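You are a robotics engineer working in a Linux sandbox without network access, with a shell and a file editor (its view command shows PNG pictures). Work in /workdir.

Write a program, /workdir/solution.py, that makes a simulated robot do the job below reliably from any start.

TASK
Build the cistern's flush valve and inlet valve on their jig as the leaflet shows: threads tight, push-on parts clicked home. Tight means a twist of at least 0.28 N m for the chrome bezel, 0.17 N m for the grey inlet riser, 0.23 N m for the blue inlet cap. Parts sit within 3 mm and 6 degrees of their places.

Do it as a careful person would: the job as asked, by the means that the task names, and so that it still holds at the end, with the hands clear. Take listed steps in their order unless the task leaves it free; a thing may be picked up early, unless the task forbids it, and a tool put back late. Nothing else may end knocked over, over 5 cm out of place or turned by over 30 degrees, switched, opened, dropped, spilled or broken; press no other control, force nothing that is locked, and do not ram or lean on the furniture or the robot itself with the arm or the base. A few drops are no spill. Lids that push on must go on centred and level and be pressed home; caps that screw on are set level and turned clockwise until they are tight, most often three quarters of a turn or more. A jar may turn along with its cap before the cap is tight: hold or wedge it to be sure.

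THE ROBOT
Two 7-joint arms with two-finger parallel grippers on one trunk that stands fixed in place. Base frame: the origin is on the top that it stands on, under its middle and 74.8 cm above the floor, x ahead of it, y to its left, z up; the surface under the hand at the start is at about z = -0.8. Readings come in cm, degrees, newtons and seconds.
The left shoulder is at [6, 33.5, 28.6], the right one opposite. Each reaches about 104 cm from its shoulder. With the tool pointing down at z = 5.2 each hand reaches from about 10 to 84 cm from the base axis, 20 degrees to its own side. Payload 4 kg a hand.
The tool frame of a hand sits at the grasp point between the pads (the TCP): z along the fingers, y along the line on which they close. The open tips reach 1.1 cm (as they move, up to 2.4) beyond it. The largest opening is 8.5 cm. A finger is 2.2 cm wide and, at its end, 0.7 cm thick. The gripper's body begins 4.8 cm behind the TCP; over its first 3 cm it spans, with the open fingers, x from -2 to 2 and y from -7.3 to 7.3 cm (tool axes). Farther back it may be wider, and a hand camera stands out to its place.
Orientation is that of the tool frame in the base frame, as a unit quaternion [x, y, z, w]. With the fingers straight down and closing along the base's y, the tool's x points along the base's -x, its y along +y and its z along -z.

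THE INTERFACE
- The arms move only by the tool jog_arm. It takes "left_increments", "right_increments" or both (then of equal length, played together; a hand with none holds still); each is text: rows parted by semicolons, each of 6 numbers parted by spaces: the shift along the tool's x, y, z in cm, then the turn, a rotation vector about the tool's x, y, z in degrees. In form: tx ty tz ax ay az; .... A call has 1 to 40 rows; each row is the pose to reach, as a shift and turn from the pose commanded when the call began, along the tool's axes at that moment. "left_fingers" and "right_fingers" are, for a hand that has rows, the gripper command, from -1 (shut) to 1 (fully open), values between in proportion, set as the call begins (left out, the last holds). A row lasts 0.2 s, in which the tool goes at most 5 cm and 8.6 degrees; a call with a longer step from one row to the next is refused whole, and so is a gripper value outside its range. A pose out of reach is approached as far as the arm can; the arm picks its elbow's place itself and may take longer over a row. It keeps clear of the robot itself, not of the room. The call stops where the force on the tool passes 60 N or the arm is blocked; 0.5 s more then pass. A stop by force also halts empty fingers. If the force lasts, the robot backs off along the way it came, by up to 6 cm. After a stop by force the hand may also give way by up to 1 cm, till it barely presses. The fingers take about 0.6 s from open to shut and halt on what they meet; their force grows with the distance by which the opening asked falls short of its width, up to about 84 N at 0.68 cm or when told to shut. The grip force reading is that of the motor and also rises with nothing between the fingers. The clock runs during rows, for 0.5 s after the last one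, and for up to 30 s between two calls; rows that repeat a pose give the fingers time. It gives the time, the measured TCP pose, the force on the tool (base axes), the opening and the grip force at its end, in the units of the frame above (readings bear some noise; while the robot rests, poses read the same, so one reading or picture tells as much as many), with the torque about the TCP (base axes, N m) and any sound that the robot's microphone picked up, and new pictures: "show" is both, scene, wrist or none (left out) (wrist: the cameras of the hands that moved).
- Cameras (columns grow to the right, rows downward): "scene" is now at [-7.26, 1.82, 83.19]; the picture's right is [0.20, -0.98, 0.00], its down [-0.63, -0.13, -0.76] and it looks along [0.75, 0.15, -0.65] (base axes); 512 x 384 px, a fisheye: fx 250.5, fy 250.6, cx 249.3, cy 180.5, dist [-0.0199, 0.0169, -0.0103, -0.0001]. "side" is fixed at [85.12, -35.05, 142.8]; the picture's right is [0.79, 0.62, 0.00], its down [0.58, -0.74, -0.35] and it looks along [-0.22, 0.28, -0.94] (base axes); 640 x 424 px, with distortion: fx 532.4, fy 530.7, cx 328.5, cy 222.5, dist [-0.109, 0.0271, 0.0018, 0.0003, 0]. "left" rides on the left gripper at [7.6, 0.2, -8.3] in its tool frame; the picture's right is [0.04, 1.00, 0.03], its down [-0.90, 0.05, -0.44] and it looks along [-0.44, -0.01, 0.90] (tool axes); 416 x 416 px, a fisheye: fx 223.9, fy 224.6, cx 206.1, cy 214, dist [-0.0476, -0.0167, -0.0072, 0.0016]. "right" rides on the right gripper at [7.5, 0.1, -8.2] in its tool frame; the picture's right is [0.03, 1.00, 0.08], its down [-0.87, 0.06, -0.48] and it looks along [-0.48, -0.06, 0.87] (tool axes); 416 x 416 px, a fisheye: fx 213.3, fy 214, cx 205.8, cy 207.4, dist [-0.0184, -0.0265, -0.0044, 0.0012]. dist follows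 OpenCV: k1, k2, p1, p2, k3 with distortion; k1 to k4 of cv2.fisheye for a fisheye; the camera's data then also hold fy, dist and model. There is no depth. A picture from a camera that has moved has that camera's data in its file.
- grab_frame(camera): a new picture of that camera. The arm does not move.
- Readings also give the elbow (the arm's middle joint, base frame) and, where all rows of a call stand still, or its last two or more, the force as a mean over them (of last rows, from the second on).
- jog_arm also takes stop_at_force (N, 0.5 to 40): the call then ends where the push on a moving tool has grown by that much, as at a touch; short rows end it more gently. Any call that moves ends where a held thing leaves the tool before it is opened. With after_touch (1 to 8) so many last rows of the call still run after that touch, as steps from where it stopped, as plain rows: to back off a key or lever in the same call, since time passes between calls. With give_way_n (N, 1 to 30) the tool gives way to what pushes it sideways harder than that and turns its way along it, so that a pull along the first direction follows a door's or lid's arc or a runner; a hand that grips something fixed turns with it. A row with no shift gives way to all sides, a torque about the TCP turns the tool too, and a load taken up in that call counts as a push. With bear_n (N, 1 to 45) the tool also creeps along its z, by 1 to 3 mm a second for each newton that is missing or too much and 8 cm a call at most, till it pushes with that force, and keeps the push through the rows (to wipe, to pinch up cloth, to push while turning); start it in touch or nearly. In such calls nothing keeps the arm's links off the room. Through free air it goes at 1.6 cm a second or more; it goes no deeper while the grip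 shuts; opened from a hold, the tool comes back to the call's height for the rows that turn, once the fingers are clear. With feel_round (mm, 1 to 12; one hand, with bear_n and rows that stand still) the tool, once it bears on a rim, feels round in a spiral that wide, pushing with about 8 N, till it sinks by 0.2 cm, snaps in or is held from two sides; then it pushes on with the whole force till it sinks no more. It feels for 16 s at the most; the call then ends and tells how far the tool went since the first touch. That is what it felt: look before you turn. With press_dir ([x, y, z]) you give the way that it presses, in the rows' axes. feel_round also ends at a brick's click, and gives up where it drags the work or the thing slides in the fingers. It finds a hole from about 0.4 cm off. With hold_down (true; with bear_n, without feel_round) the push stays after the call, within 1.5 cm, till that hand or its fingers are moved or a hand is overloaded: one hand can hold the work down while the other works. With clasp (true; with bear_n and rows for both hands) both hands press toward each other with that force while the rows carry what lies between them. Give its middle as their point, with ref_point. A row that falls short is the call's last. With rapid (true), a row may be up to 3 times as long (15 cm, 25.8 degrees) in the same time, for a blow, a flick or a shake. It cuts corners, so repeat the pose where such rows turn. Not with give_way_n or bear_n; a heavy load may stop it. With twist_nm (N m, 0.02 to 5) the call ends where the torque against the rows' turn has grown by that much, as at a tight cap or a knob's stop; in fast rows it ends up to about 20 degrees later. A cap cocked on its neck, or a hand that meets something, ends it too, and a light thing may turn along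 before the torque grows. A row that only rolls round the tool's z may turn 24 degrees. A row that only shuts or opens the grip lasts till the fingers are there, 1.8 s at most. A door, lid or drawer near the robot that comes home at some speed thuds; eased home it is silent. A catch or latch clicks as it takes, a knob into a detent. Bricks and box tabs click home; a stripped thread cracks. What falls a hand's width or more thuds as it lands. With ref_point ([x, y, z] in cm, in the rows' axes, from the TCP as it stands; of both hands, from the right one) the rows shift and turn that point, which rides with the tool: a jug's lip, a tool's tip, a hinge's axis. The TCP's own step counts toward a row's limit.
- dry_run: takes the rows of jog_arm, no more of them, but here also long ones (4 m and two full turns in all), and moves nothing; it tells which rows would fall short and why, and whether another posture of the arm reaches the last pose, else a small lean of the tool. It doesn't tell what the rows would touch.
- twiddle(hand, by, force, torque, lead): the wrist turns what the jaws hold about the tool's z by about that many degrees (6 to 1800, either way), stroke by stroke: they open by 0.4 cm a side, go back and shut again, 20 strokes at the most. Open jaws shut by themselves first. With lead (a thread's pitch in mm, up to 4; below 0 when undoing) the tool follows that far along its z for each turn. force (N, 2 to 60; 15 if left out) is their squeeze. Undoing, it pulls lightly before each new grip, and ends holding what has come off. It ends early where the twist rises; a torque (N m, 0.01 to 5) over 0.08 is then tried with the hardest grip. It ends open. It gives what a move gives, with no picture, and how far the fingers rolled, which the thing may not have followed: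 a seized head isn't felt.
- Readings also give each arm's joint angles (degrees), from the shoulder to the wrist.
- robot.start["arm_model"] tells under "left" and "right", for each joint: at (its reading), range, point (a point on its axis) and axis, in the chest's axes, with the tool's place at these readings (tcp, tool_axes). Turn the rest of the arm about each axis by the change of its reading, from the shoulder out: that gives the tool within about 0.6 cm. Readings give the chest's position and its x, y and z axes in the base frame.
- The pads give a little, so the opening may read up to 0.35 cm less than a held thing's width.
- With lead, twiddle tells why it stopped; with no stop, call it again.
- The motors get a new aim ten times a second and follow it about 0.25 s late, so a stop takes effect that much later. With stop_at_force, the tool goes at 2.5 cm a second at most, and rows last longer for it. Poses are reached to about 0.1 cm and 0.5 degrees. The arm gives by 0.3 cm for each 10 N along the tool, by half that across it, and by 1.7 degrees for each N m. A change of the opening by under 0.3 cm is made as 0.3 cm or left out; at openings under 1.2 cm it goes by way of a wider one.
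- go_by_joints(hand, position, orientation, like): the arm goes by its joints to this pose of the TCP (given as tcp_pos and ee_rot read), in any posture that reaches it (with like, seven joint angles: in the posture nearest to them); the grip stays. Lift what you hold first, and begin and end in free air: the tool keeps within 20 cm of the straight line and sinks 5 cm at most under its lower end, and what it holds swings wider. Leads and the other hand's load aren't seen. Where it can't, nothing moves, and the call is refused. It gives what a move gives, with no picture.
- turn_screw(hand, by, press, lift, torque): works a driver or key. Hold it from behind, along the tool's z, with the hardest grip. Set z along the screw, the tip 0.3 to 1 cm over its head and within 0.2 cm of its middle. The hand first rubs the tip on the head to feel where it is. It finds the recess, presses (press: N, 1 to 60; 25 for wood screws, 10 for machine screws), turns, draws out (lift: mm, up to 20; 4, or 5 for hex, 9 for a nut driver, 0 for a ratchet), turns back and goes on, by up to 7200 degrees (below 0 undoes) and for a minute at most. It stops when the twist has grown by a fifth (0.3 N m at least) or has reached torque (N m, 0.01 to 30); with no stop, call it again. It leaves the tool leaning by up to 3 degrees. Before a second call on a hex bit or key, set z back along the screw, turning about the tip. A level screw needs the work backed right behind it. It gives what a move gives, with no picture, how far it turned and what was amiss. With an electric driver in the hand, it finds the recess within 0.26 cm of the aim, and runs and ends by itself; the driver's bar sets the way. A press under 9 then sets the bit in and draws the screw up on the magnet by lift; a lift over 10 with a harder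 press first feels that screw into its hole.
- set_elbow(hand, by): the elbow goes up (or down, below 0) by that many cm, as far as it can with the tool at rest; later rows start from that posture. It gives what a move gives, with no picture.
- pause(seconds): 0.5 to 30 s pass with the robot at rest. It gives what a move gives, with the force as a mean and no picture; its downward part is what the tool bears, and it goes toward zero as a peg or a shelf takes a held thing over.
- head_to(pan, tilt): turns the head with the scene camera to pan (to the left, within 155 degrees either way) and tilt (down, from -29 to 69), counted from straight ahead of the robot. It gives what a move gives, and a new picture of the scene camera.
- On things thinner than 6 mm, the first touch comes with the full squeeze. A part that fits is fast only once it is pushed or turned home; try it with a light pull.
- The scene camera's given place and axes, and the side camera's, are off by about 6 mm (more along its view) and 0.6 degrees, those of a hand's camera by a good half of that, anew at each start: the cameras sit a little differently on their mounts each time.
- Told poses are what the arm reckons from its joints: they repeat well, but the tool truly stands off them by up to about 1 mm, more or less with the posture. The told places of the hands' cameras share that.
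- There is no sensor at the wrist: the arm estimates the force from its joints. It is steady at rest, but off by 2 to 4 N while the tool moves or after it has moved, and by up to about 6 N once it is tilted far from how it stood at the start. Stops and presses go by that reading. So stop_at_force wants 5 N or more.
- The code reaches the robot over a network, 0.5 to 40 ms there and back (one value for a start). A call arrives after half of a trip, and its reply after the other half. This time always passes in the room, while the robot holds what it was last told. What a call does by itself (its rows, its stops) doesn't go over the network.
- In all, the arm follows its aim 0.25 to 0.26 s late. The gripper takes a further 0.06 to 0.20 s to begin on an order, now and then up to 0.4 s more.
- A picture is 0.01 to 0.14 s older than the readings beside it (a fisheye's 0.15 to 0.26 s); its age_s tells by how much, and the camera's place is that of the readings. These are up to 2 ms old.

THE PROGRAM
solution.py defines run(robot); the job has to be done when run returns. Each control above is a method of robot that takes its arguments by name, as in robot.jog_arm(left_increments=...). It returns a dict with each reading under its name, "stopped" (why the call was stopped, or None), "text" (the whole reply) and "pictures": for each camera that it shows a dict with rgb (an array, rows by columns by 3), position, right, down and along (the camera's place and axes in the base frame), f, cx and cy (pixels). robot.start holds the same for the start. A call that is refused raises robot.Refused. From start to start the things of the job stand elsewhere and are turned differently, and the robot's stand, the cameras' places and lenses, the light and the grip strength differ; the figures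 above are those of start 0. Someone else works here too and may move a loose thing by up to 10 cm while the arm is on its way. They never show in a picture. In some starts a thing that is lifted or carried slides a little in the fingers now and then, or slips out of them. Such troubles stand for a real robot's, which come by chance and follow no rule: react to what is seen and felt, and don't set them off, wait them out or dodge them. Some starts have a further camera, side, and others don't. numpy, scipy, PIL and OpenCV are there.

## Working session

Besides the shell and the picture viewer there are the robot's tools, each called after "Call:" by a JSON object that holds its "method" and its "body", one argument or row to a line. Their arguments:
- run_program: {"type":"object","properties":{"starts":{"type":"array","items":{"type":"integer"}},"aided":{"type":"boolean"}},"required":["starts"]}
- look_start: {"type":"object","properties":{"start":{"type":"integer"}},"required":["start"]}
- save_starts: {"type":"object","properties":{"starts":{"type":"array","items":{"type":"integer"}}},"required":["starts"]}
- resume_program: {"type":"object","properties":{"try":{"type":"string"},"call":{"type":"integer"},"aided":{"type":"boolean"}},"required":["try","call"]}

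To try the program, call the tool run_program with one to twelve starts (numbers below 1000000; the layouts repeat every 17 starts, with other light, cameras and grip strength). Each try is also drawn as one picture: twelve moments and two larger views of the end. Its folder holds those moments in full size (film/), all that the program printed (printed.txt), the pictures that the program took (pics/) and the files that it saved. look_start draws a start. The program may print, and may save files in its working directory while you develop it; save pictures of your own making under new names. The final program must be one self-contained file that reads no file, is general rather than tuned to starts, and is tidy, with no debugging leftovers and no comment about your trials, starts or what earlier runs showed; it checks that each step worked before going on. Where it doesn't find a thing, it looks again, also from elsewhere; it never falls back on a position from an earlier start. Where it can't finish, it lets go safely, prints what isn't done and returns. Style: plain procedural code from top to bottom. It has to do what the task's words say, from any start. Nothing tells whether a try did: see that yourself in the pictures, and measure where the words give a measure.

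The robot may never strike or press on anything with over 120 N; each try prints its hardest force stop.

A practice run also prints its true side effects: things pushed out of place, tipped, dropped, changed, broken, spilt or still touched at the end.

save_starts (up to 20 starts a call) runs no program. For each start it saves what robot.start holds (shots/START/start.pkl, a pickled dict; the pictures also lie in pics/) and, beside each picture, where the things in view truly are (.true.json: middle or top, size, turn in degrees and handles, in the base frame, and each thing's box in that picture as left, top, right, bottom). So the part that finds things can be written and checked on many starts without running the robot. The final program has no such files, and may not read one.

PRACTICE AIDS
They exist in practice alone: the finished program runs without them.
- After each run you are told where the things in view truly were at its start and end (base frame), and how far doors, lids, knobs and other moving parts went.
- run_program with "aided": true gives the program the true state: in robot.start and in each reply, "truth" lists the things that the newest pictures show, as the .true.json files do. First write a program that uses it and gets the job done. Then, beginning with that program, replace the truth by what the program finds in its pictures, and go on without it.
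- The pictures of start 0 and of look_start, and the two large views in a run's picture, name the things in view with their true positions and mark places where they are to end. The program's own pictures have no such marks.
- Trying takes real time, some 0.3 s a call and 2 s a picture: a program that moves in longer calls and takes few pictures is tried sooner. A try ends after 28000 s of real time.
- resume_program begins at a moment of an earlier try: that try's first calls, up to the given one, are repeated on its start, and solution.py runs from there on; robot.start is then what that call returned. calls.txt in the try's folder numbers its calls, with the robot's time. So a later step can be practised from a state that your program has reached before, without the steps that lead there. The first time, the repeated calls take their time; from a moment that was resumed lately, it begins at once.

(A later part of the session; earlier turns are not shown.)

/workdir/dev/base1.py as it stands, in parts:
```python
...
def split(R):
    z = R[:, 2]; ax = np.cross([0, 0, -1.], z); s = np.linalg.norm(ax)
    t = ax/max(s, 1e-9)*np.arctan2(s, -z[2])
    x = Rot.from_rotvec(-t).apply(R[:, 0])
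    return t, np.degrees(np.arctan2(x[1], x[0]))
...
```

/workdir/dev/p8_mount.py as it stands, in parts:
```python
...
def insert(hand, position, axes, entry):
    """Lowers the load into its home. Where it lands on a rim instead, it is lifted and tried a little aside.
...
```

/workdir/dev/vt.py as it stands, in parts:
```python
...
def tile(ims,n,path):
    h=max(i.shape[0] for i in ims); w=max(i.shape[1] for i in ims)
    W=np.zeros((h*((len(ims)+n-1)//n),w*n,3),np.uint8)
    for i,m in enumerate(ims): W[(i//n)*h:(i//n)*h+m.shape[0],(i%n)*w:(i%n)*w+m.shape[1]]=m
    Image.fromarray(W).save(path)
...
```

Call:
{"method": "run_program", "body": {
  "starts": [1083,1084,1085,1086,1087,1088,1089,1090,1091,1092]
}}

```text
start 1083: the program ran to its end; ended at 2187 s after 1482 calls; force stops 0; side effects: none; picture: runs/075_start1083/film.png
truly, at the start (base frame, cm): black base gasket middle [71.4, 30.7, -0.2]; red flush seal middle [98.7, 22.9, -0.2]; white overflow tube middle [52.6, 13.3, 4.3], turned -113.0 degrees; blue float middle [39.0, 9.7, 1.1], turned -65.0 degrees; green centre button middle [68.3, 4.4, 1.8], turned 21.0 degrees; black float cup middle [24.7, 4.1, 1.3], turned 148.0 degrees; yellow inlet filter middle [25.3, -3.4, 1.0], turned -122.0 degrees; orange diaphragm middle [19.5, 23.0, -0.2], turned -111.0 degrees; grey valve seat middle [59.4, 23.3, 1.5], turned -134.0 degrees; white valve tower middle [81.3, 16.2, 2.1], turned -134.0 degrees; chrome bezel middle [53.9, -4.0, 0.4], turned -52.0 degrees; teal ring button middle [84.2, 30.7, 0.1], turned -66.0 degrees; grey inlet riser middle [28.4, -10.4, 7.5], turned -167.0 degrees; blue inlet cap middle [51.3, 25.6, 1.0], turned 60.0 degrees; leaflet middle [60.4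, -21.7, 12.4], turned -166.0 degrees
truly, at the end (base frame, cm): black base gasket middle [52.1, 5.6, 3.0]; red flush seal middle [51.9, 5.8, 4.6]; white overflow tube middle [51.8, 5.6, 8.3], turned -54.0 degrees; blue float middle [51.9, 5.6, 7.0], turned -113.0 degrees; green centre button middle [51.9, 5.6, 15.5], turned 56.0 degrees; black float cup middle [43.2, 3.6, 9.2], turned 91.0 degrees; yellow inlet filter middle [43.1, 3.7, 13.6], turned -68.0 degrees; grey valve seat middle [51.9, 5.6, 2.7], turned 176.0 degrees; white valve tower middle [51.9, 5.6, 9.7], turned 108.0 degrees; chrome bezel middle [51.9, 5.6, 15.1], turned 28.0 degrees; teal ring button middle [51.9, 5.6, 16.2], turned 98.0 degrees; grey inlet riser middle [43.2, 3.7, 7.5], turned -5.0 degrees; blue inlet cap middle [43.2, 3.7, 14.3], turned 95.0 degrees
The gasket is in place.
The seat is in place.
At the seal: the seal lies otherwise than it seemed.
The seal is in place.
The tube is in place.
The float is in place.
At the tower: the tower slipped out of the fingers.
At the tower: no hand can get at the cup.
At the tower: the tower slipped out of the fingers.
The tower is in place.
The bezel is tight: it has borne 0.57 N m.
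The bezel is in place.
The ring is in place.
The button is in place.
The riser is tight: it has borne 0.44 N m.
The riser is in place.
The cup is in place.
The filter is in place.
The diaphragm is in place.
The cap is tight: it has borne 0.42 N m.
The cap is in place.

start 1084: the program ran to its end; ended at 2021 s after 1369 calls; force stops 0; side effects: none; picture: runs/075_start1084/film.png
truly, at the start (base frame, cm): black base gasket middle [57.3, 7.9, 0.0]; red flush seal middle [48.1, 0.0, 0.0]; white overflow tube middle [55.0, -21.7, 4.6], turned -41.0 degrees; blue float middle [2.2, -10.8, 1.3], turned 167.0 degrees; green centre button middle [65.9, 9.9, 2.0], turned 75.0 degrees; black float cup middle [68.6, -35.4, 1.5], turned 172.0 degrees; yellow inlet filter middle [15.9, -8.5, 0.5], turned 137.0 degrees; orange diaphragm middle [28.3, -1.8, 0.1], turned 136.0 degrees; grey valve seat middle [33.7, -22.8, 1.7], turned -102.0 degrees; white valve tower middle [44.3, -21.2, 2.4], turned 161.0 degrees; chrome bezel middle [82.6, -23.4, 0.7], turned -37.0 degrees; teal ring button middle [16.0, -4.7, 0.3], turned -73.0 degrees; grey inlet riser middle [18.8, -18.2, 7.8], turned 170.0 degrees; blue inlet cap middle [21.4, -13.7, 1.2], turned 122.0 degrees; leaflet middle [41.3, -40.9, 13.0], turned 168.0 degrees
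truly, at the end (base frame, cm): black base gasket middle [46.6, -12.4, 3.2]; red flush seal middle [46.5, -12.3, 4.9]; white overflow tube middle [46.6, -12.5, 8.6], turned -1.0 degrees; blue float middle [46.6, -12.5, 7.3], turned -113.0 degrees; green centre button middle [46.6, -12.4, 15.8], turned 52.0 degrees; black float cup middle [37.7, -10.8, 9.5], turned 88.0 degrees; yellow inlet filter middle [37.7, -10.9, 13.9], turned -15.0 degrees; orange diaphragm middle [37.8, -10.9, 15.3], turned -176.0 degrees; grey valve seat middle [46.6, -12.4, 3.0], turned -27.0 degrees; white valve tower middle [46.6, -12.4, 10.0], turned -7.0 degrees; chrome bezel middle [46.6, -12.4, 15.4], turned -179.0 degrees; teal ring button middle [46.6, -12.4, 16.6], turned -30.0 degrees; grey inlet riser middle [37.8, -10.8, 7.8], turned -6.0 degrees; blue inlet cap middle [37.8, -10.8, 14.6], turned 84.0 degrees
The gasket is in place.
The seat is in place.
The seal is in place.
The tube is in place.
The float is in place.
At the tower: the tower slipped out of the fingers.
The tower is in place.
At the bezel: the bezel slipped out of the fingers.
The bezel is tight: it has borne 0.67 N m.
The bezel is in place.
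The ring is in place.
The button is in place.
The riser is tight: it has borne 0.63 N m.
The riser is in place.
The cup is in place.
The filter is in place.
The diaphragm is in place.
The cap is tight: it has borne 0.62 N m.
The cap is in place.

start 1085: the program ran to its end; ended at 1779 s after 1260 calls; force stops 0; side effects: none; picture: runs/075_start1085/film.png
truly, at the start (base frame, cm): black base gasket middle [22.3, 3.2, -0.4]; red flush seal middle [42.0, -11.9, -0.4]; white overflow tube middle [32.3, 12.4, 4.4], turned 37.0 degrees; blue float middle [19.4, 20.4, 1.0], turned 35.0 degrees; green centre button middle [38.1, -6.1, 1.7], turned 134.0 degrees; black float cup middle [24.6, -6.6, 1.2], turned -167.0 degrees; yellow inlet filter middle [12.3, -23.7, 0.9], turned -174.0 degrees; orange diaphragm middle [19.7, -21.9, -0.3], turned -17.0 degrees; grey valve seat middle [13.0, -7.0, 1.4], turned -7.0 degrees; white valve tower middle [48.8, 17.5, 2.1], turned -59.0 degrees; chrome bezel middle [42.8, 27.9, 0.3], turned -139.0 degrees; teal ring button middle [30.1, -35.0, 0.0], turned -160.0 degrees; grey inlet riser middle [35.0, -41.2, 7.8], turned -104.0 degrees; blue inlet cap middle [17.3, -37.5, 0.9], turned -108.0 degrees; leaflet middle [57.9, -27.0, 12.5], turned -108.0 degrees
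truly, at the end (base frame, cm): black base gasket middle [31.4, -12.9, 3.0]; red flush seal middle [31.5, -12.8, 4.8]; white overflow tube middle [31.5, -12.9, 8.8], turned -8.0 degrees; blue float middle [31.6, -13.0, 7.4], turned 15.0 degrees; green centre button middle [31.6, -12.9, 16.4], turned 178.0 degrees; black float cup middle [29.2, -22.1, 9.7], turned -121.0 degrees; yellow inlet filter middle [29.1, -22.1, 14.3], turned 85.0 degrees; orange diaphragm middle [29.1, -22.1, 15.8], turned -37.0 degrees; grey valve seat middle [31.5, -12.9, 2.8], turned -2.0 degrees; white valve tower middle [31.5, -12.9, 10.2], turned 123.0 degrees; chrome bezel middle [31.5, -12.9, 15.9], turned 171.0 degrees; teal ring button middle [31.5, -12.9, 17.2], turned -30.0 degrees; grey inlet riser middle [29.1, -22.1, 7.9], turned -39.0 degrees; blue inlet cap middle [29.1, -22.1, 15.1], turned 107.0 degrees
The gasket is in place.
The seat is in place.
The seal is in place.
The tube is in place.
The float is in place.
The tower is in place.
The bezel is tight: it has borne 0.81 N m.
The bezel is in place.
The ring is in place.
The button is in place.
The riser is tight: it has borne 0.62 N m.
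The riser is in place.
The cup is in place.
The filter is in place.
The diaphragm is in place.
The cap is tight: it has borne 0.62 N m.
The cap is in place.

start 1086: the program ran to its end; ended at 1929 s after 1354 calls; force stops 0; side effects: none; picture: runs/075_start1086/film.png
truly, at the start (base frame, cm): black base gasket middle [68.0, 9.6, -0.1]; red flush seal middle [29.8, 6.9, -0.1]; white overflow tube middle [61.4, -2.0, 4.6], turned -5.0 degrees; blue float middle [32.7, -16.0, 1.3], turned -7.0 degrees; green centre button middle [65.5, 9.0, 2.7], turned 129.0 degrees; black float cup middle [50.1, 4.4, 1.5], turned -84.0 degrees; yellow inlet filter middle [36.4, -1.4, 1.9], turned 162.0 degrees; orange diaphragm middle [64.1, -7.5, -0.1], turned 95.0 degrees; grey valve seat middle [35.3, 12.6, 1.7], turned -119.0 degrees; white valve tower middle [85.4, 6.3, 2.4], turned 75.0 degrees; chrome bezel middle [51.3, -13.0, 0.6], turned -87.0 degrees; teal ring button middle [16.1, 3.7, 0.2], turned -108.0 degrees; grey inlet riser middle [20.7, -14.6, 8.0], turned 178.0 degrees; blue inlet cap middle [14.5, -24.2, 1.1], turned -25.0 degrees; leaflet middle [43.4, -31.3, 12.1], turned 180.0 degrees
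truly, at the end (base frame, cm): black base gasket middle [47.4, -4.9, 3.3]; white overflow tube middle [47.4, -4.8, 8.9], turned -1.0 degrees; blue float middle [47.4, -4.8, 7.5], turned 14.0 degrees; green centre button middle [47.4, -4.8, 16.4], turned 78.0 degrees; black float cup middle [38.0, -4.6, 9.8], turned -159.0 degrees; yellow inlet filter middle [38.1, -4.6, 14.4], turned -149.0 degrees; orange diaphragm middle [38.0, -4.6, 15.8], turned 75.0 degrees; grey valve seat middle [47.4, -4.8, 3.0], turned -119.0 degrees; white valve tower middle [47.4, -4.9, 10.3], turned 165.0 degrees; chrome bezel middle [47.4, -4.9, 15.9], turned -15.0 degrees; teal ring button middle [47.4, -4.9, 17.2], turned -113.0 degrees; grey inlet riser middle [38.1, -4.6, 8.0], turned 56.0 degrees; blue inlet cap middle [38.1, -4.6, 15.1], turned 170.0 degrees
The gasket is in place.
The seat is in place.
The seal is in place.
The tube is in place.
The float is in place.
The tower is in place.
The bezel is tight: it has borne 0.99 N m.
The bezel is in place.
The ring is in place.
The button is in place.
The riser is tight: it has borne 0.41 N m.
The riser is in place.
The cup is in place.
The filter is in place.
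The diaphragm is in place.
The cap is tight: it has borne 0.50 N m.
The cap is in place.

start 1087: the program ran to its end; ended at 1834 s after 1288 calls; force stops 0; side effects: none; picture: runs/075_start1087/film.png
truly, at the start (base frame, cm): black base gasket middle [10.0, -4.0, -0.2]; red flush seal middle [17.0, -13.5, -0.2]; white overflow tube middle [12.2, 17.5, 4.4], turned -32.0 degrees; blue float middle [24.3, -18.0, 1.1], turned -13.0 degrees; green centre button middle [10.8, 6.1, 1.8], turned 0.0 degrees; black float cup middle [-1.1, 17.4, 1.3], turned 90.0 degrees; yellow inlet filter middle [34.9, -25.7, 1.0], turned 53.0 degrees; orange diaphragm middle [39.2, -26.9, -0.2], turned -28.0 degrees; grey valve seat middle [51.8, -5.9, 1.5], turned 55.0 degrees; white valve tower middle [20.5, 1.9, 2.2], turned 49.0 degrees; chrome bezel middle [33.2, 5.6, 0.4], turned -72.0 degrees; teal ring button middle [42.3, -1.7, 0.1], turned -56.0 degrees; grey inlet riser middle [60.7, -16.2, 7.6], turned -38.0 degrees; blue inlet cap middle [31.5, -33.8, 1.0], turned 31.0 degrees; leaflet middle [64.7, 6.3, 11.9], turned -38.0 degrees
truly, at the end (base frame, cm): black base gasket middle [33.3, -8.4, 3.0]; red flush seal middle [33.5, -8.2, 4.7]; white overflow tube middle [33.4, -8.3, 8.5], turned -19.0 degrees; blue float middle [33.5, -8.4, 7.1], turned 7.0 degrees; green centre button middle [33.4, -8.4, 15.8], turned -49.0 degrees; black float cup middle [40.5, -13.9, 9.4], turned 95.0 degrees; yellow inlet filter middle [40.5, -13.9, 13.8], turned 28.0 degrees; orange diaphragm middle [40.6, -13.9, 15.2], turned -29.0 degrees; grey valve seat middle [33.3, -8.3, 2.7], turned 30.0 degrees; white valve tower middle [33.4, -8.3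, 9.8], turned 155.0 degrees; chrome bezel middle [33.4, -8.3, 15.3], turned 136.0 degrees; teal ring button middle [33.4, -8.3, 16.5], turned -105.0 degrees; grey inlet riser middle [40.5, -13.9, 7.6], turned -116.0 degrees; blue inlet cap middle [40.5, -13.9, 14.5], turned 149.0 degrees
At the gasket: the gasket lies otherwise than it seemed.
The gasket is in place.
The seat is in place.
The seal is in place.
The tube is in place.
The float is in place.
The tower is in place.
The bezel is tight: it has borne 0.73 N m.
The bezel is in place.
The ring is in place.
The button is in place.
The riser is tight: it has borne 0.35 N m.
The riser is in place.
The cup is in place.
The filter is in place.
The diaphragm is in place.
The cap is tight: it has borne 0.43 N m.
The cap is in place.

start 1088: the program ran to its end; ended at 2785 s after 1751 calls; force stops 0; side effects: none; picture: runs/075_start1088/film.png
truly, at the start (base frame, cm): black base gasket middle [36.0, -11.6, -0.5]; red flush seal middle [46.4, 11.6, -0.5]; white overflow tube middle [37.0, 3.8, 4.2], turned -126.0 degrees; blue float middle [20.7, -8.1, 0.9], turned 81.0 degrees; green centre button middle [65.6, 12.2, 0.1], turned 50.0 degrees; black float cup middle [69.4, 12.6, 1.1], turned -51.0 degrees; yellow inlet filter middle [62.4, -7.0, 0.8], turned 159.0 degrees; orange diaphragm middle [76.2, -6.3, -0.4], turned 134.0 degrees; grey valve seat middle [47.5, -6.6, 1.3], turned -80.0 degrees; white valve tower middle [15.6, 8.8, 2.0], turned 21.0 degrees; chrome bezel middle [96.5, 20.6, 0.2], turned 35.0 degrees; teal ring button middle [52.8, -14.4, -0.1], turned -126.0 degrees; grey inlet riser middle [79.1, 17.9, 7.5], turned 4.0 degrees; blue inlet cap middle [77.9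, 4.1, 0.8], turned 86.0 degrees; leaflet middle [59.6, 33.1, 12.4], turned 10.0 degrees
truly, at the end (base frame, cm): black base gasket middle [53.4, 5.6, 2.8]; red flush seal middle [53.6, 5.5, 4.5]; white overflow tube middle [53.5, 5.6, 8.4], turned -115.0 degrees; blue float middle [53.5, 5.6, 7.0], turned 118.0 degrees; green centre button middle [53.5, 5.6, 15.8], turned -113.0 degrees; black float cup middle [62.7, 6.3, 9.3], turned -102.0 degrees; yellow inlet filter middle [62.7, 6.2, 13.8], turned -20.0 degrees; orange diaphragm middle [62.7, 6.2, 15.2], turned -121.0 degrees; grey valve seat middle [53.5, 5.6, 2.6], turned -70.0 degrees; white valve tower middle [53.5, 5.6, 9.8], turned -145.0 degrees; chrome bezel middle [53.5, 5.6, 15.3], turned 95.0 degrees; teal ring button middle [53.5, 5.6, 16.6], turned -131.0 degrees; grey inlet riser middle [62.7, 6.2, 7.5], turned -154.0 degrees; blue inlet cap middle [62.7, 6.2, 14.5], turned 99.0 degrees
The gasket is in place.
The seat is in place.
The seal is in place.
The tube is in place.
The float is in place.
The tower is in place.
The bezel is tight: it has borne 0.70 N m.
The bezel is in place.
The ring is in place.
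The button is in place.
The riser is tight: it has borne 0.44 N m.
The riser is in place.
The cup is in place.
At the filter: the fingers do not hold the filter.
The filter is in place.
At the diaphragm: the diaphragm slipped out of the fingers.
At the diaphragm: the diaphragm is not to be seen.
The diaphragm is in place.
At the cap: the cap slipped out of the fingers.
At the cap: the cap slipped out of the fingers.
The cap is tight: it has borne 0.61 N m.
The cap is in place.

start 1089: the program ran to its end; ended at 1736 s after 1226 calls; force stops 0; side effects: none; picture: runs/075_start1089/film.png
truly, at the start (base frame, cm): black base gasket middle [38.3, -13.7, -0.4]; red flush seal middle [16.2, 26.5, -0.4]; white overflow tube middle [21.9, 10.9, 4.1], turned -35.0 degrees; blue float middle [30.4, 25.8, 0.9], turned -93.0 degrees; green centre button middle [43.8, 1.0, 1.5], turned 151.0 degrees; black float cup middle [17.2, -6.6, 1.1], turned 90.0 degrees; yellow inlet filter middle [26.2, -32.0, 0.7], turned 76.0 degrees; orange diaphragm middle [25.0, -20.6, -0.4], turned 47.0 degrees; grey valve seat middle [45.3, 28.1, 1.3], turned -49.0 degrees; white valve tower middle [28.5, 41.2, 1.9], turned -47.0 degrees; chrome bezel middle [45.4, 39.2, 0.2], turned 86.0 degrees; teal ring button middle [32.1, -22.1, -0.1], turned 90.0 degrees; grey inlet riser middle [42.4, -27.4, 7.2], turned -86.0 degrees; blue inlet cap middle [13.8, -18.6, 0.7], turned 144.0 degrees; leaflet middle [60.0, -12.4, 12.9], turned -90.0 degrees
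truly, at the end (base frame, cm): black base gasket middle [30.2, -1.7, 2.7]; red flush seal middle [30.3, -1.7, 4.4]; white overflow tube middle [30.3, -1.7, 8.1], turned -62.0 degrees; blue float middle [30.2, -1.7, 6.8], turned -84.0 degrees; green centre button middle [30.2, -1.7, 15.2], turned 154.0 degrees; black float cup middle [30.9, -10.6, 8.9], turned 20.0 degrees; yellow inlet filter middle [30.8, -10.6, 13.3], turned 85.0 degrees; orange diaphragm middle [30.9, -10.5, 14.7], turned 54.0 degrees; grey valve seat middle [30.3, -1.7, 2.5], turned -109.0 degrees; white valve tower middle [30.3, -1.7, 9.4], turned 25.0 degrees; chrome bezel middle [30.3, -1.7, 14.8], turned -177.0 degrees; teal ring button middle [30.3, -1.7, 15.9], turned 91.0 degrees; grey inlet riser middle [30.8, -10.6, 7.2], turned -151.0 degrees; blue inlet cap middle [30.8, -10.6, 14.0], turned -157.0 degrees
The gasket is in place.
The seat is in place.
The seal is in place.
The tube is in place.
The float is in place.
The tower is in place.
The bezel is tight: it has borne 0.95 N m.
The bezel is in place.
The ring is in place.
The button is in place.
The riser is tight: it has borne 0.53 N m.
The riser is in place.
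The cup is in place.
The filter is in place.
The diaphragm is in place.
The cap is tight: it has borne 0.76 N m.
The cap is in place.

start 1090: the program ran to its end; ended at 1829 s after 1265 calls; force stops 0; side effects: none; picture: runs/075_start1090/film.png
truly, at the start (base frame, cm): black base gasket middle [56.8, 12.3, -0.2]; red flush seal middle [72.2, 18.2, -0.2]; white overflow tube middle [40.6, -8.1, 4.6], turned -113.0 degrees; blue float middle [76.2, -16.0, 1.2], turned 132.0 degrees; green centre button middle [45.6, 0.4, 2.7], turned -165.0 degrees; black float cup middle [57.4, -11.6, 1.4], turned -170.0 degrees; yellow inlet filter middle [35.8, 3.3, 1.0], turned -97.0 degrees; orange diaphragm middle [30.3, -3.1, -0.1], turned 90.0 degrees; grey valve seat middle [45.8, 13.9, 1.6], turned 9.0 degrees; white valve tower middle [73.0, 27.0, 2.3], turned 148.0 degrees; chrome bezel middle [85.0, -3.1, 0.5], turned -59.0 degrees; teal ring button middle [34.4, 22.4, 0.2], turned -13.0 degrees; grey inlet riser middle [27.4, -13.5, 7.9], turned -176.0 degrees; blue inlet cap middle [18.1, 20.4, 1.0], turned -69.0 degrees; leaflet middle [42.8, -30.9, 12.7], turned -176.0 degrees
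truly, at the end (base frame, cm): black base gasket middle [53.0, -1.3, 3.2]; red flush seal middle [53.1, -1.2, 4.9]; white overflow tube middle [53.1, -1.2, 8.9], turned -59.0 degrees; blue float middle [53.1, -1.2, 7.5], turned 15.0 degrees; green centre button middle [53.1, -1.2, 16.4], turned -148.0 degrees; black float cup middle [43.7, -1.9, 9.7], turned -94.0 degrees; yellow inlet filter middle [43.7, -1.9, 14.4], turned -77.0 degrees; orange diaphragm middle [43.7, -1.9, 15.8], turned 120.0 degrees; grey valve seat middle [53.1, -1.3, 2.9], turned -12.0 degrees; white valve tower middle [53.1, -1.2, 10.2], turned -5.0 degrees; chrome bezel middle [53.1, -1.2, 15.9], turned -165.0 degrees; teal ring button middle [53.1, -1.2, 17.2], turned -43.0 degrees; grey inlet riser middle [43.7, -1.9, 8.0], turned -171.0 degrees; blue inlet cap middle [43.7, -1.9, 15.1], turned -8.0 degrees
The gasket is in place.
The seat is in place.
The seal is in place.
The tube is in place.
At the float: the float slipped out of the fingers.
The float is in place.
The tower is in place.
The bezel is tight: it has borne 0.90 N m.
The bezel is in place.
The ring is in place.
The button is in place.
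The riser is tight: it has borne 0.42 N m.
The riser is in place.
The cup is in place.
The filter is in place.
The diaphragm is in place.
The cap is tight: it has borne 0.79 N m.
The cap is in place.

start 1091: the program ran to its end; ended at 1719 s after 1246 calls; force stops 0; side effects: none; picture: runs/075_start1091/film.png
truly, at the start (base frame, cm): black base gasket middle [17.8, -11.6, 0.1]; red flush seal middle [45.9, -4.0, 0.1]; white overflow tube middle [25.3, -14.4, 4.8], turned -117.0 degrees; blue float middle [58.7, 18.3, 1.5], turned 134.0 degrees; green centre button middle [30.0, -9.8, 2.9], turned 168.0 degrees; black float cup middle [23.6, 31.7, 1.7], turned -77.0 degrees; yellow inlet filter middle [53.5, -32.0, 1.3], turned -53.0 degrees; orange diaphragm middle [23.0, -16.4, 0.1], turned 75.0 degrees; grey valve seat middle [20.0, -1.5, 1.9], turned -162.0 degrees; white valve tower middle [43.0, 37.1, 2.6], turned -46.0 degrees; chrome bezel middle [25.2, 4.9, 0.8], turned -18.0 degrees; teal ring button middle [13.2, 8.8, 0.4], turned 30.0 degrees; grey inlet riser middle [44.3, -29.3, 8.2], turned -90.0 degrees; blue inlet cap middle [47.1, -45.8, 1.3], turned 73.0 degrees; leaflet middle [59.7, -7.6, 12.2], turned -95.0 degrees
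truly, at the end (base frame, cm): black base gasket middle [33.6, -2.8, 3.4]; red flush seal middle [33.7, -2.8, 5.1]; white overflow tube middle [33.7, -2.7, 9.1], turned -56.0 degrees; blue float middle [33.6, -2.7, 7.7], turned 30.0 degrees; green centre button middle [33.7, -2.7, 16.6], turned 102.0 degrees; black float cup middle [33.8, -12.1, 10.0], turned 154.0 degrees; yellow inlet filter middle [33.7, -12.1, 14.6], turned -93.0 degrees; orange diaphragm middle [33.7, -12.2, 16.1], turned 114.0 degrees; grey valve seat middle [33.7, -2.8, 3.2], turned -127.0 degrees; white valve tower middle [33.7, -2.7, 10.5], turned 123.0 degrees; chrome bezel middle [33.7, -2.7, 16.2], turned 174.0 degrees; teal ring button middle [33.7, -2.7, 17.4], turned -14.0 degrees; grey inlet riser middle [33.8, -12.2, 8.2], turned 90.0 degrees; blue inlet cap middle [33.8, -12.2, 15.3], turned 23.0 degrees
The gasket is in place.
The seat is in place.
The seal is in place.
The tube is in place.
The float is in place.
The tower is in place.
The bezel is tight: it has borne 0.69 N m.
The bezel is in place.
The ring is in place.
The button is in place.
The riser is tight: it has borne 0.51 N m.
The riser is in place.
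The cup is in place.
The filter is in place.
The diaphragm is in place.
The cap is tight: it has borne 0.63 N m.
The cap is in place.

start 1092: the program ran to its end; ended at 1648 s after 1198 calls; force stops 0; side effects: none; picture: runs/075_start1092/film.png
truly, at the start (base frame, cm): black base gasket middle [41.1, -25.6, 0.1]; red flush seal middle [55.8, -18.9, 0.1]; white overflow tube middle [47.7, -24.5, 4.8], turned 7.0 degrees; blue float middle [66.6, 3.0, 1.5], turned -180.0 degrees; green centre button middle [58.4, -8.3, 2.2], turned -15.0 degrees; black float cup middle [23.8, -1.4, 1.7], turned -108.0 degrees; yellow inlet filter middle [30.4, -7.2, 1.3], turned -89.0 degrees; orange diaphragm middle [20.0, -28.6, 0.1], turned 151.0 degrees; grey valve seat middle [69.1, -11.4, 1.9], turned 135.0 degrees; white valve tower middle [48.0, -1.0, 2.6], turned 73.0 degrees; chrome bezel middle [88.3, -21.1, 0.8], turned 37.0 degrees; teal ring button middle [33.8, 3.2, 0.4], turned -177.0 degrees; grey inlet riser middle [19.0, -16.7, 8.2], turned 167.0 degrees; blue inlet cap middle [16.1, -5.4, 1.3], turned 72.0 degrees; leaflet middle [45.0, -41.4, 12.6], turned 168.0 degrees
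truly, at the end (base frame, cm): black base gasket middle [47.2, -12.3, 3.5]; red flush seal middle [47.2, -12.3, 5.2]; white overflow tube middle [47.2, -12.3, 9.1], turned 27.0 degrees; blue float middle [47.3, -12.2, 7.7], turned -179.0 degrees; green centre button middle [47.3, -12.2, 16.7], turned -48.0 degrees; black float cup middle [38.0, -10.2, 10.0], turned -69.0 degrees; yellow inlet filter middle [38.1, -10.2, 14.6], turned -154.0 degrees; orange diaphragm middle [38.0, -10.2, 16.1], turned 114.0 degrees; grey valve seat middle [47.2, -12.3, 3.2], turned -170.0 degrees; white valve tower middle [47.2, -12.2, 10.5], turned 74.0 degrees; chrome bezel middle [47.2, -12.2, 16.2], turned -50.0 degrees; teal ring button middle [47.2, -12.2, 17.5], turned 163.0 degrees; grey inlet riser middle [38.0, -10.2, 8.2], turned 75.0 degrees; blue inlet cap middle [38.0, -10.2, 15.4], turned -157.0 degrees
The gasket is in place.
The seat is in place.
The seal is in place.
The tube is in place.
The float is in place.
The tower is in place.
The bezel is tight: it has borne 0.88 N m.
The bezel is in place.
The ring is in place.
The button is in place.
The riser is tight: it has borne 0.40 N m.
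The riser is in place.
The cup is in place.
The filter is in place.
The diaphragm is in place.
The cap is tight: it has borne 0.58 N m.
The cap is in place.
```

```bash
cd /workdir/dev; cat sheet.py; ls ../runs/075_start1083/pics/*.png | tail -12 | xargs -n1 basename | tr '\n' ' '; echo; ls ../runs/075_start1086/pics/*.png | sed -n 22,60p | xargs -n1 basename | tr '\n' ' '; python3 - <<'E'
import glob,cv2,numpy as np,sys
sys.path.insert(0,'.')
from vt import tile
a=sorted(glob.glob('../runs/075_start1083/pics/*.png'),key=lambda f:int(f.split('/')[-1].split('_')[0]))[-10:]
b=sorted(glob.glob('../runs/075_start1086/pics/*.png'),key=lambda f:int(f.split('/')[-1].split('_')[0]))[32:62]
ims=[]
for f in a+b:
    m=cv2.imread(f)[130:330,110:310,::-1].copy(); cv2.putText(m,f.split('start')[1][:4]+' '+f.split('/')[-1][:4],(2,12),0,0.42,(255,0,255),1); ims.append(m)
tile(ims,10,'/tmp/t.png')
E
```

```text
import sys,cv2,numpy as np
d=sys.argv[1]; names=sys.argv[2].split(','); cols=int(sys.argv[3]) if len(sys.argv)>3 else 4
crop=[int(v) for v in sys.argv[4].split(',')] if len(sys.argv)>4 else None
import glob
ims=[]
for n in names:
    f=sorted(glob.glob(f'/workdir/runs/{d}*/pics/{n}_*.png') if '_start' not in d else glob.glob(f'/workdir/runs/{d}/pics/{n}_*.png'))[0]
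    im=cv2.imread(f)
    if crop: im=im[crop[1]:crop[3],crop[0]:crop[2]]
    im=cv2.resize(im,(400,400),interpolation=cv2.INTER_CUBIC)
    cv2.putText(im,f.split('/')[-1],(5,20),0,0.6,(0,0,255),2)
    ims.append(im)
while len(ims)%cols: ims.append(ims[0]*0)
cv2.imwrite('/tmp/t.png',np.vstack([np.hstack(ims[i:i+cols]) for i in range(0,len(ims),cols)]))
782_left.png 808_left.png 813_left.png 822_left.png 833_left.png 839_left.png 950_left.png 954_left.png 959_left.png 977_left.png 991_right.png 996_right.png 
1059_left.png 105_left.png 1065_left.png 1070_left.png 1077_left.png 1118_left.png 1124_left.png 1129_left.png 112_left.png 1136_left.png 1159_left.png 1168_right.png 116_left.png 1177_right.png 1186_right.png 1208_right.png 1217_left.png 121_left.png 1222_left.png 1234_left.png 1247_right.png 1252_right.png 1260_right.png 1283_right.png 1288_right.png 129_left.png 133_left.png 136_left.png 139_left.png 1415_right.png 146_right.png 150_right.png 153_right.png 156_right.png 166_left.png 169_left.png 173_left.png 178_left.png 184_left.png 
```

View /tmp/t.png

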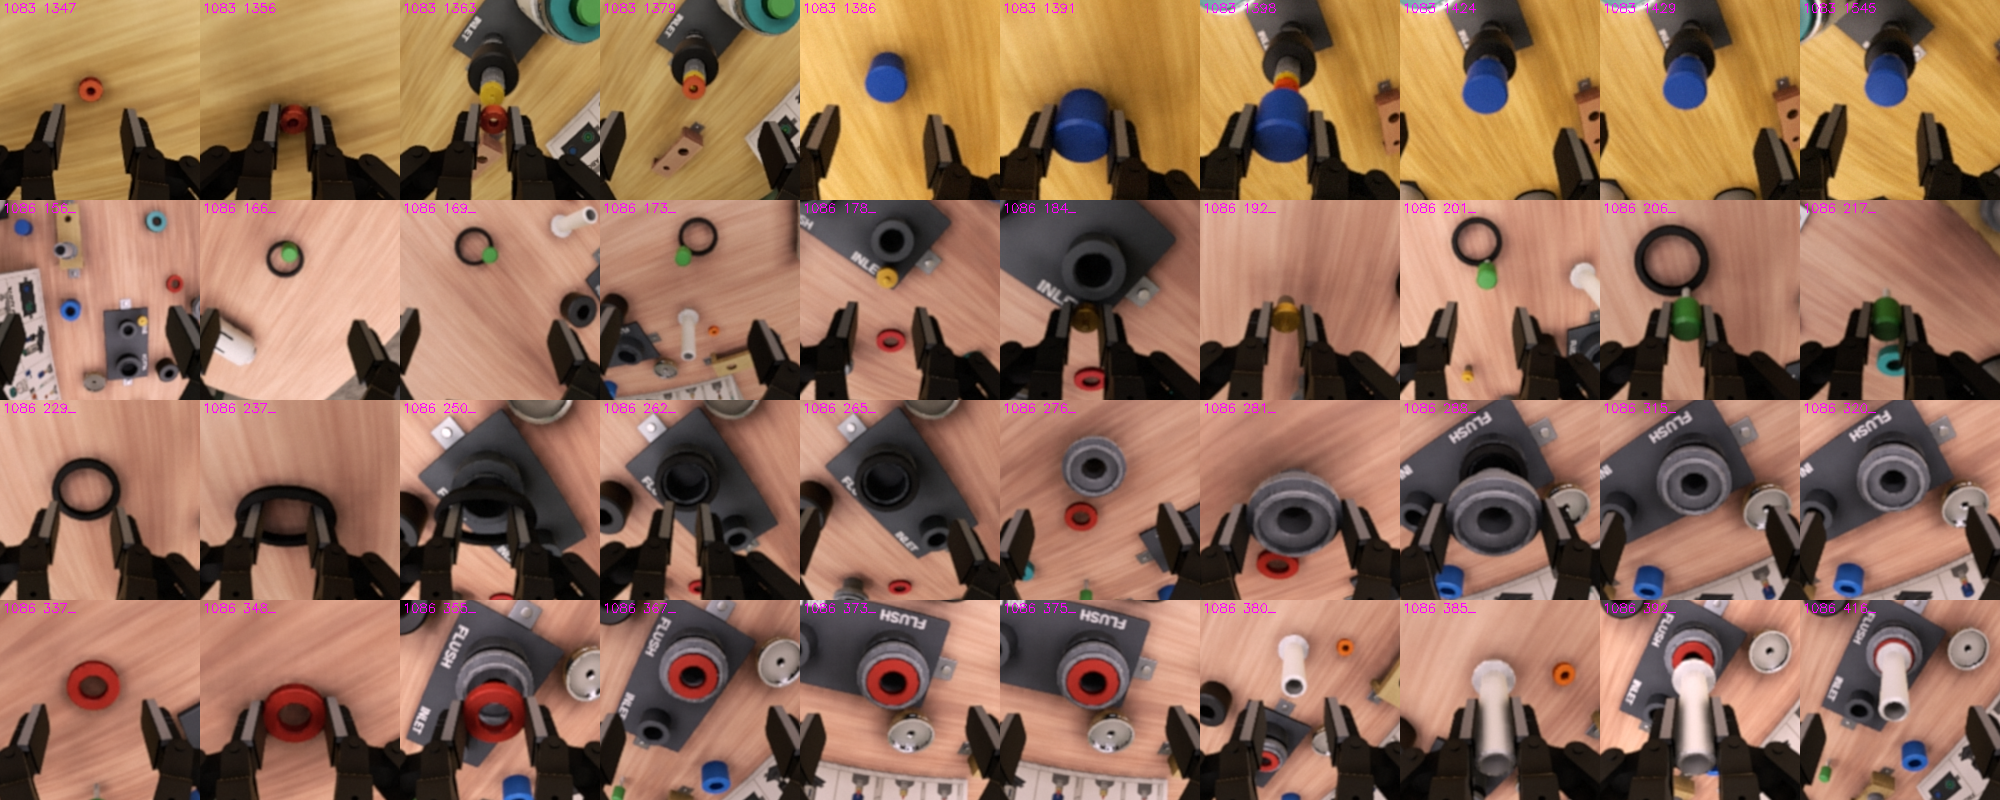

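View /workdir/runs/075_start1083/film.png

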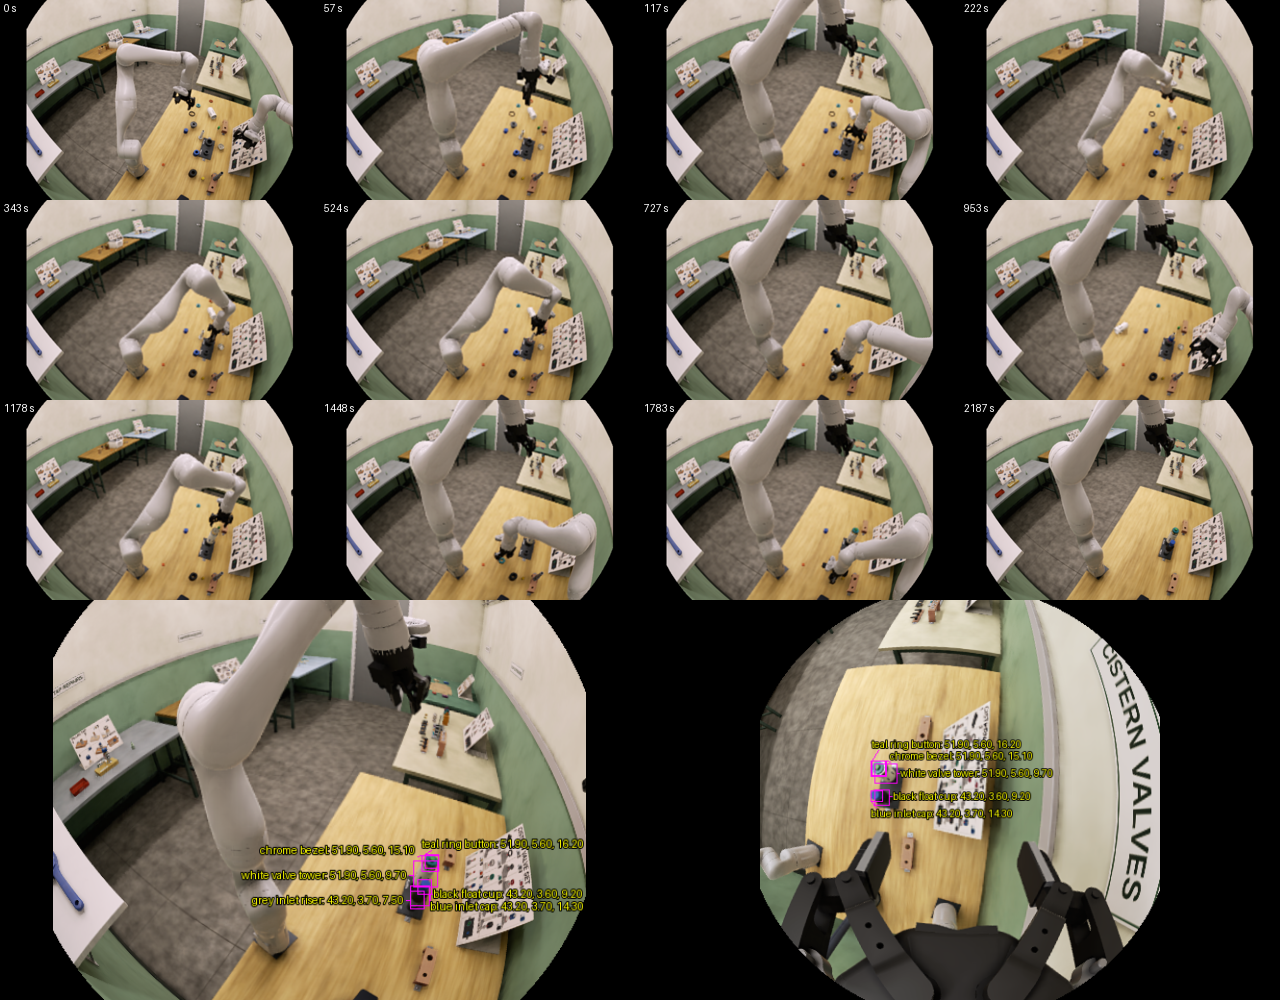

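```bash
cd /workdir; cmp solution.py runs/075_start1083/solution.py && echo same; grep -n -i -E "trial|debug|start [0-9]|earlier run|pickle|open\(|truth" solution.py
```

```text
same
```

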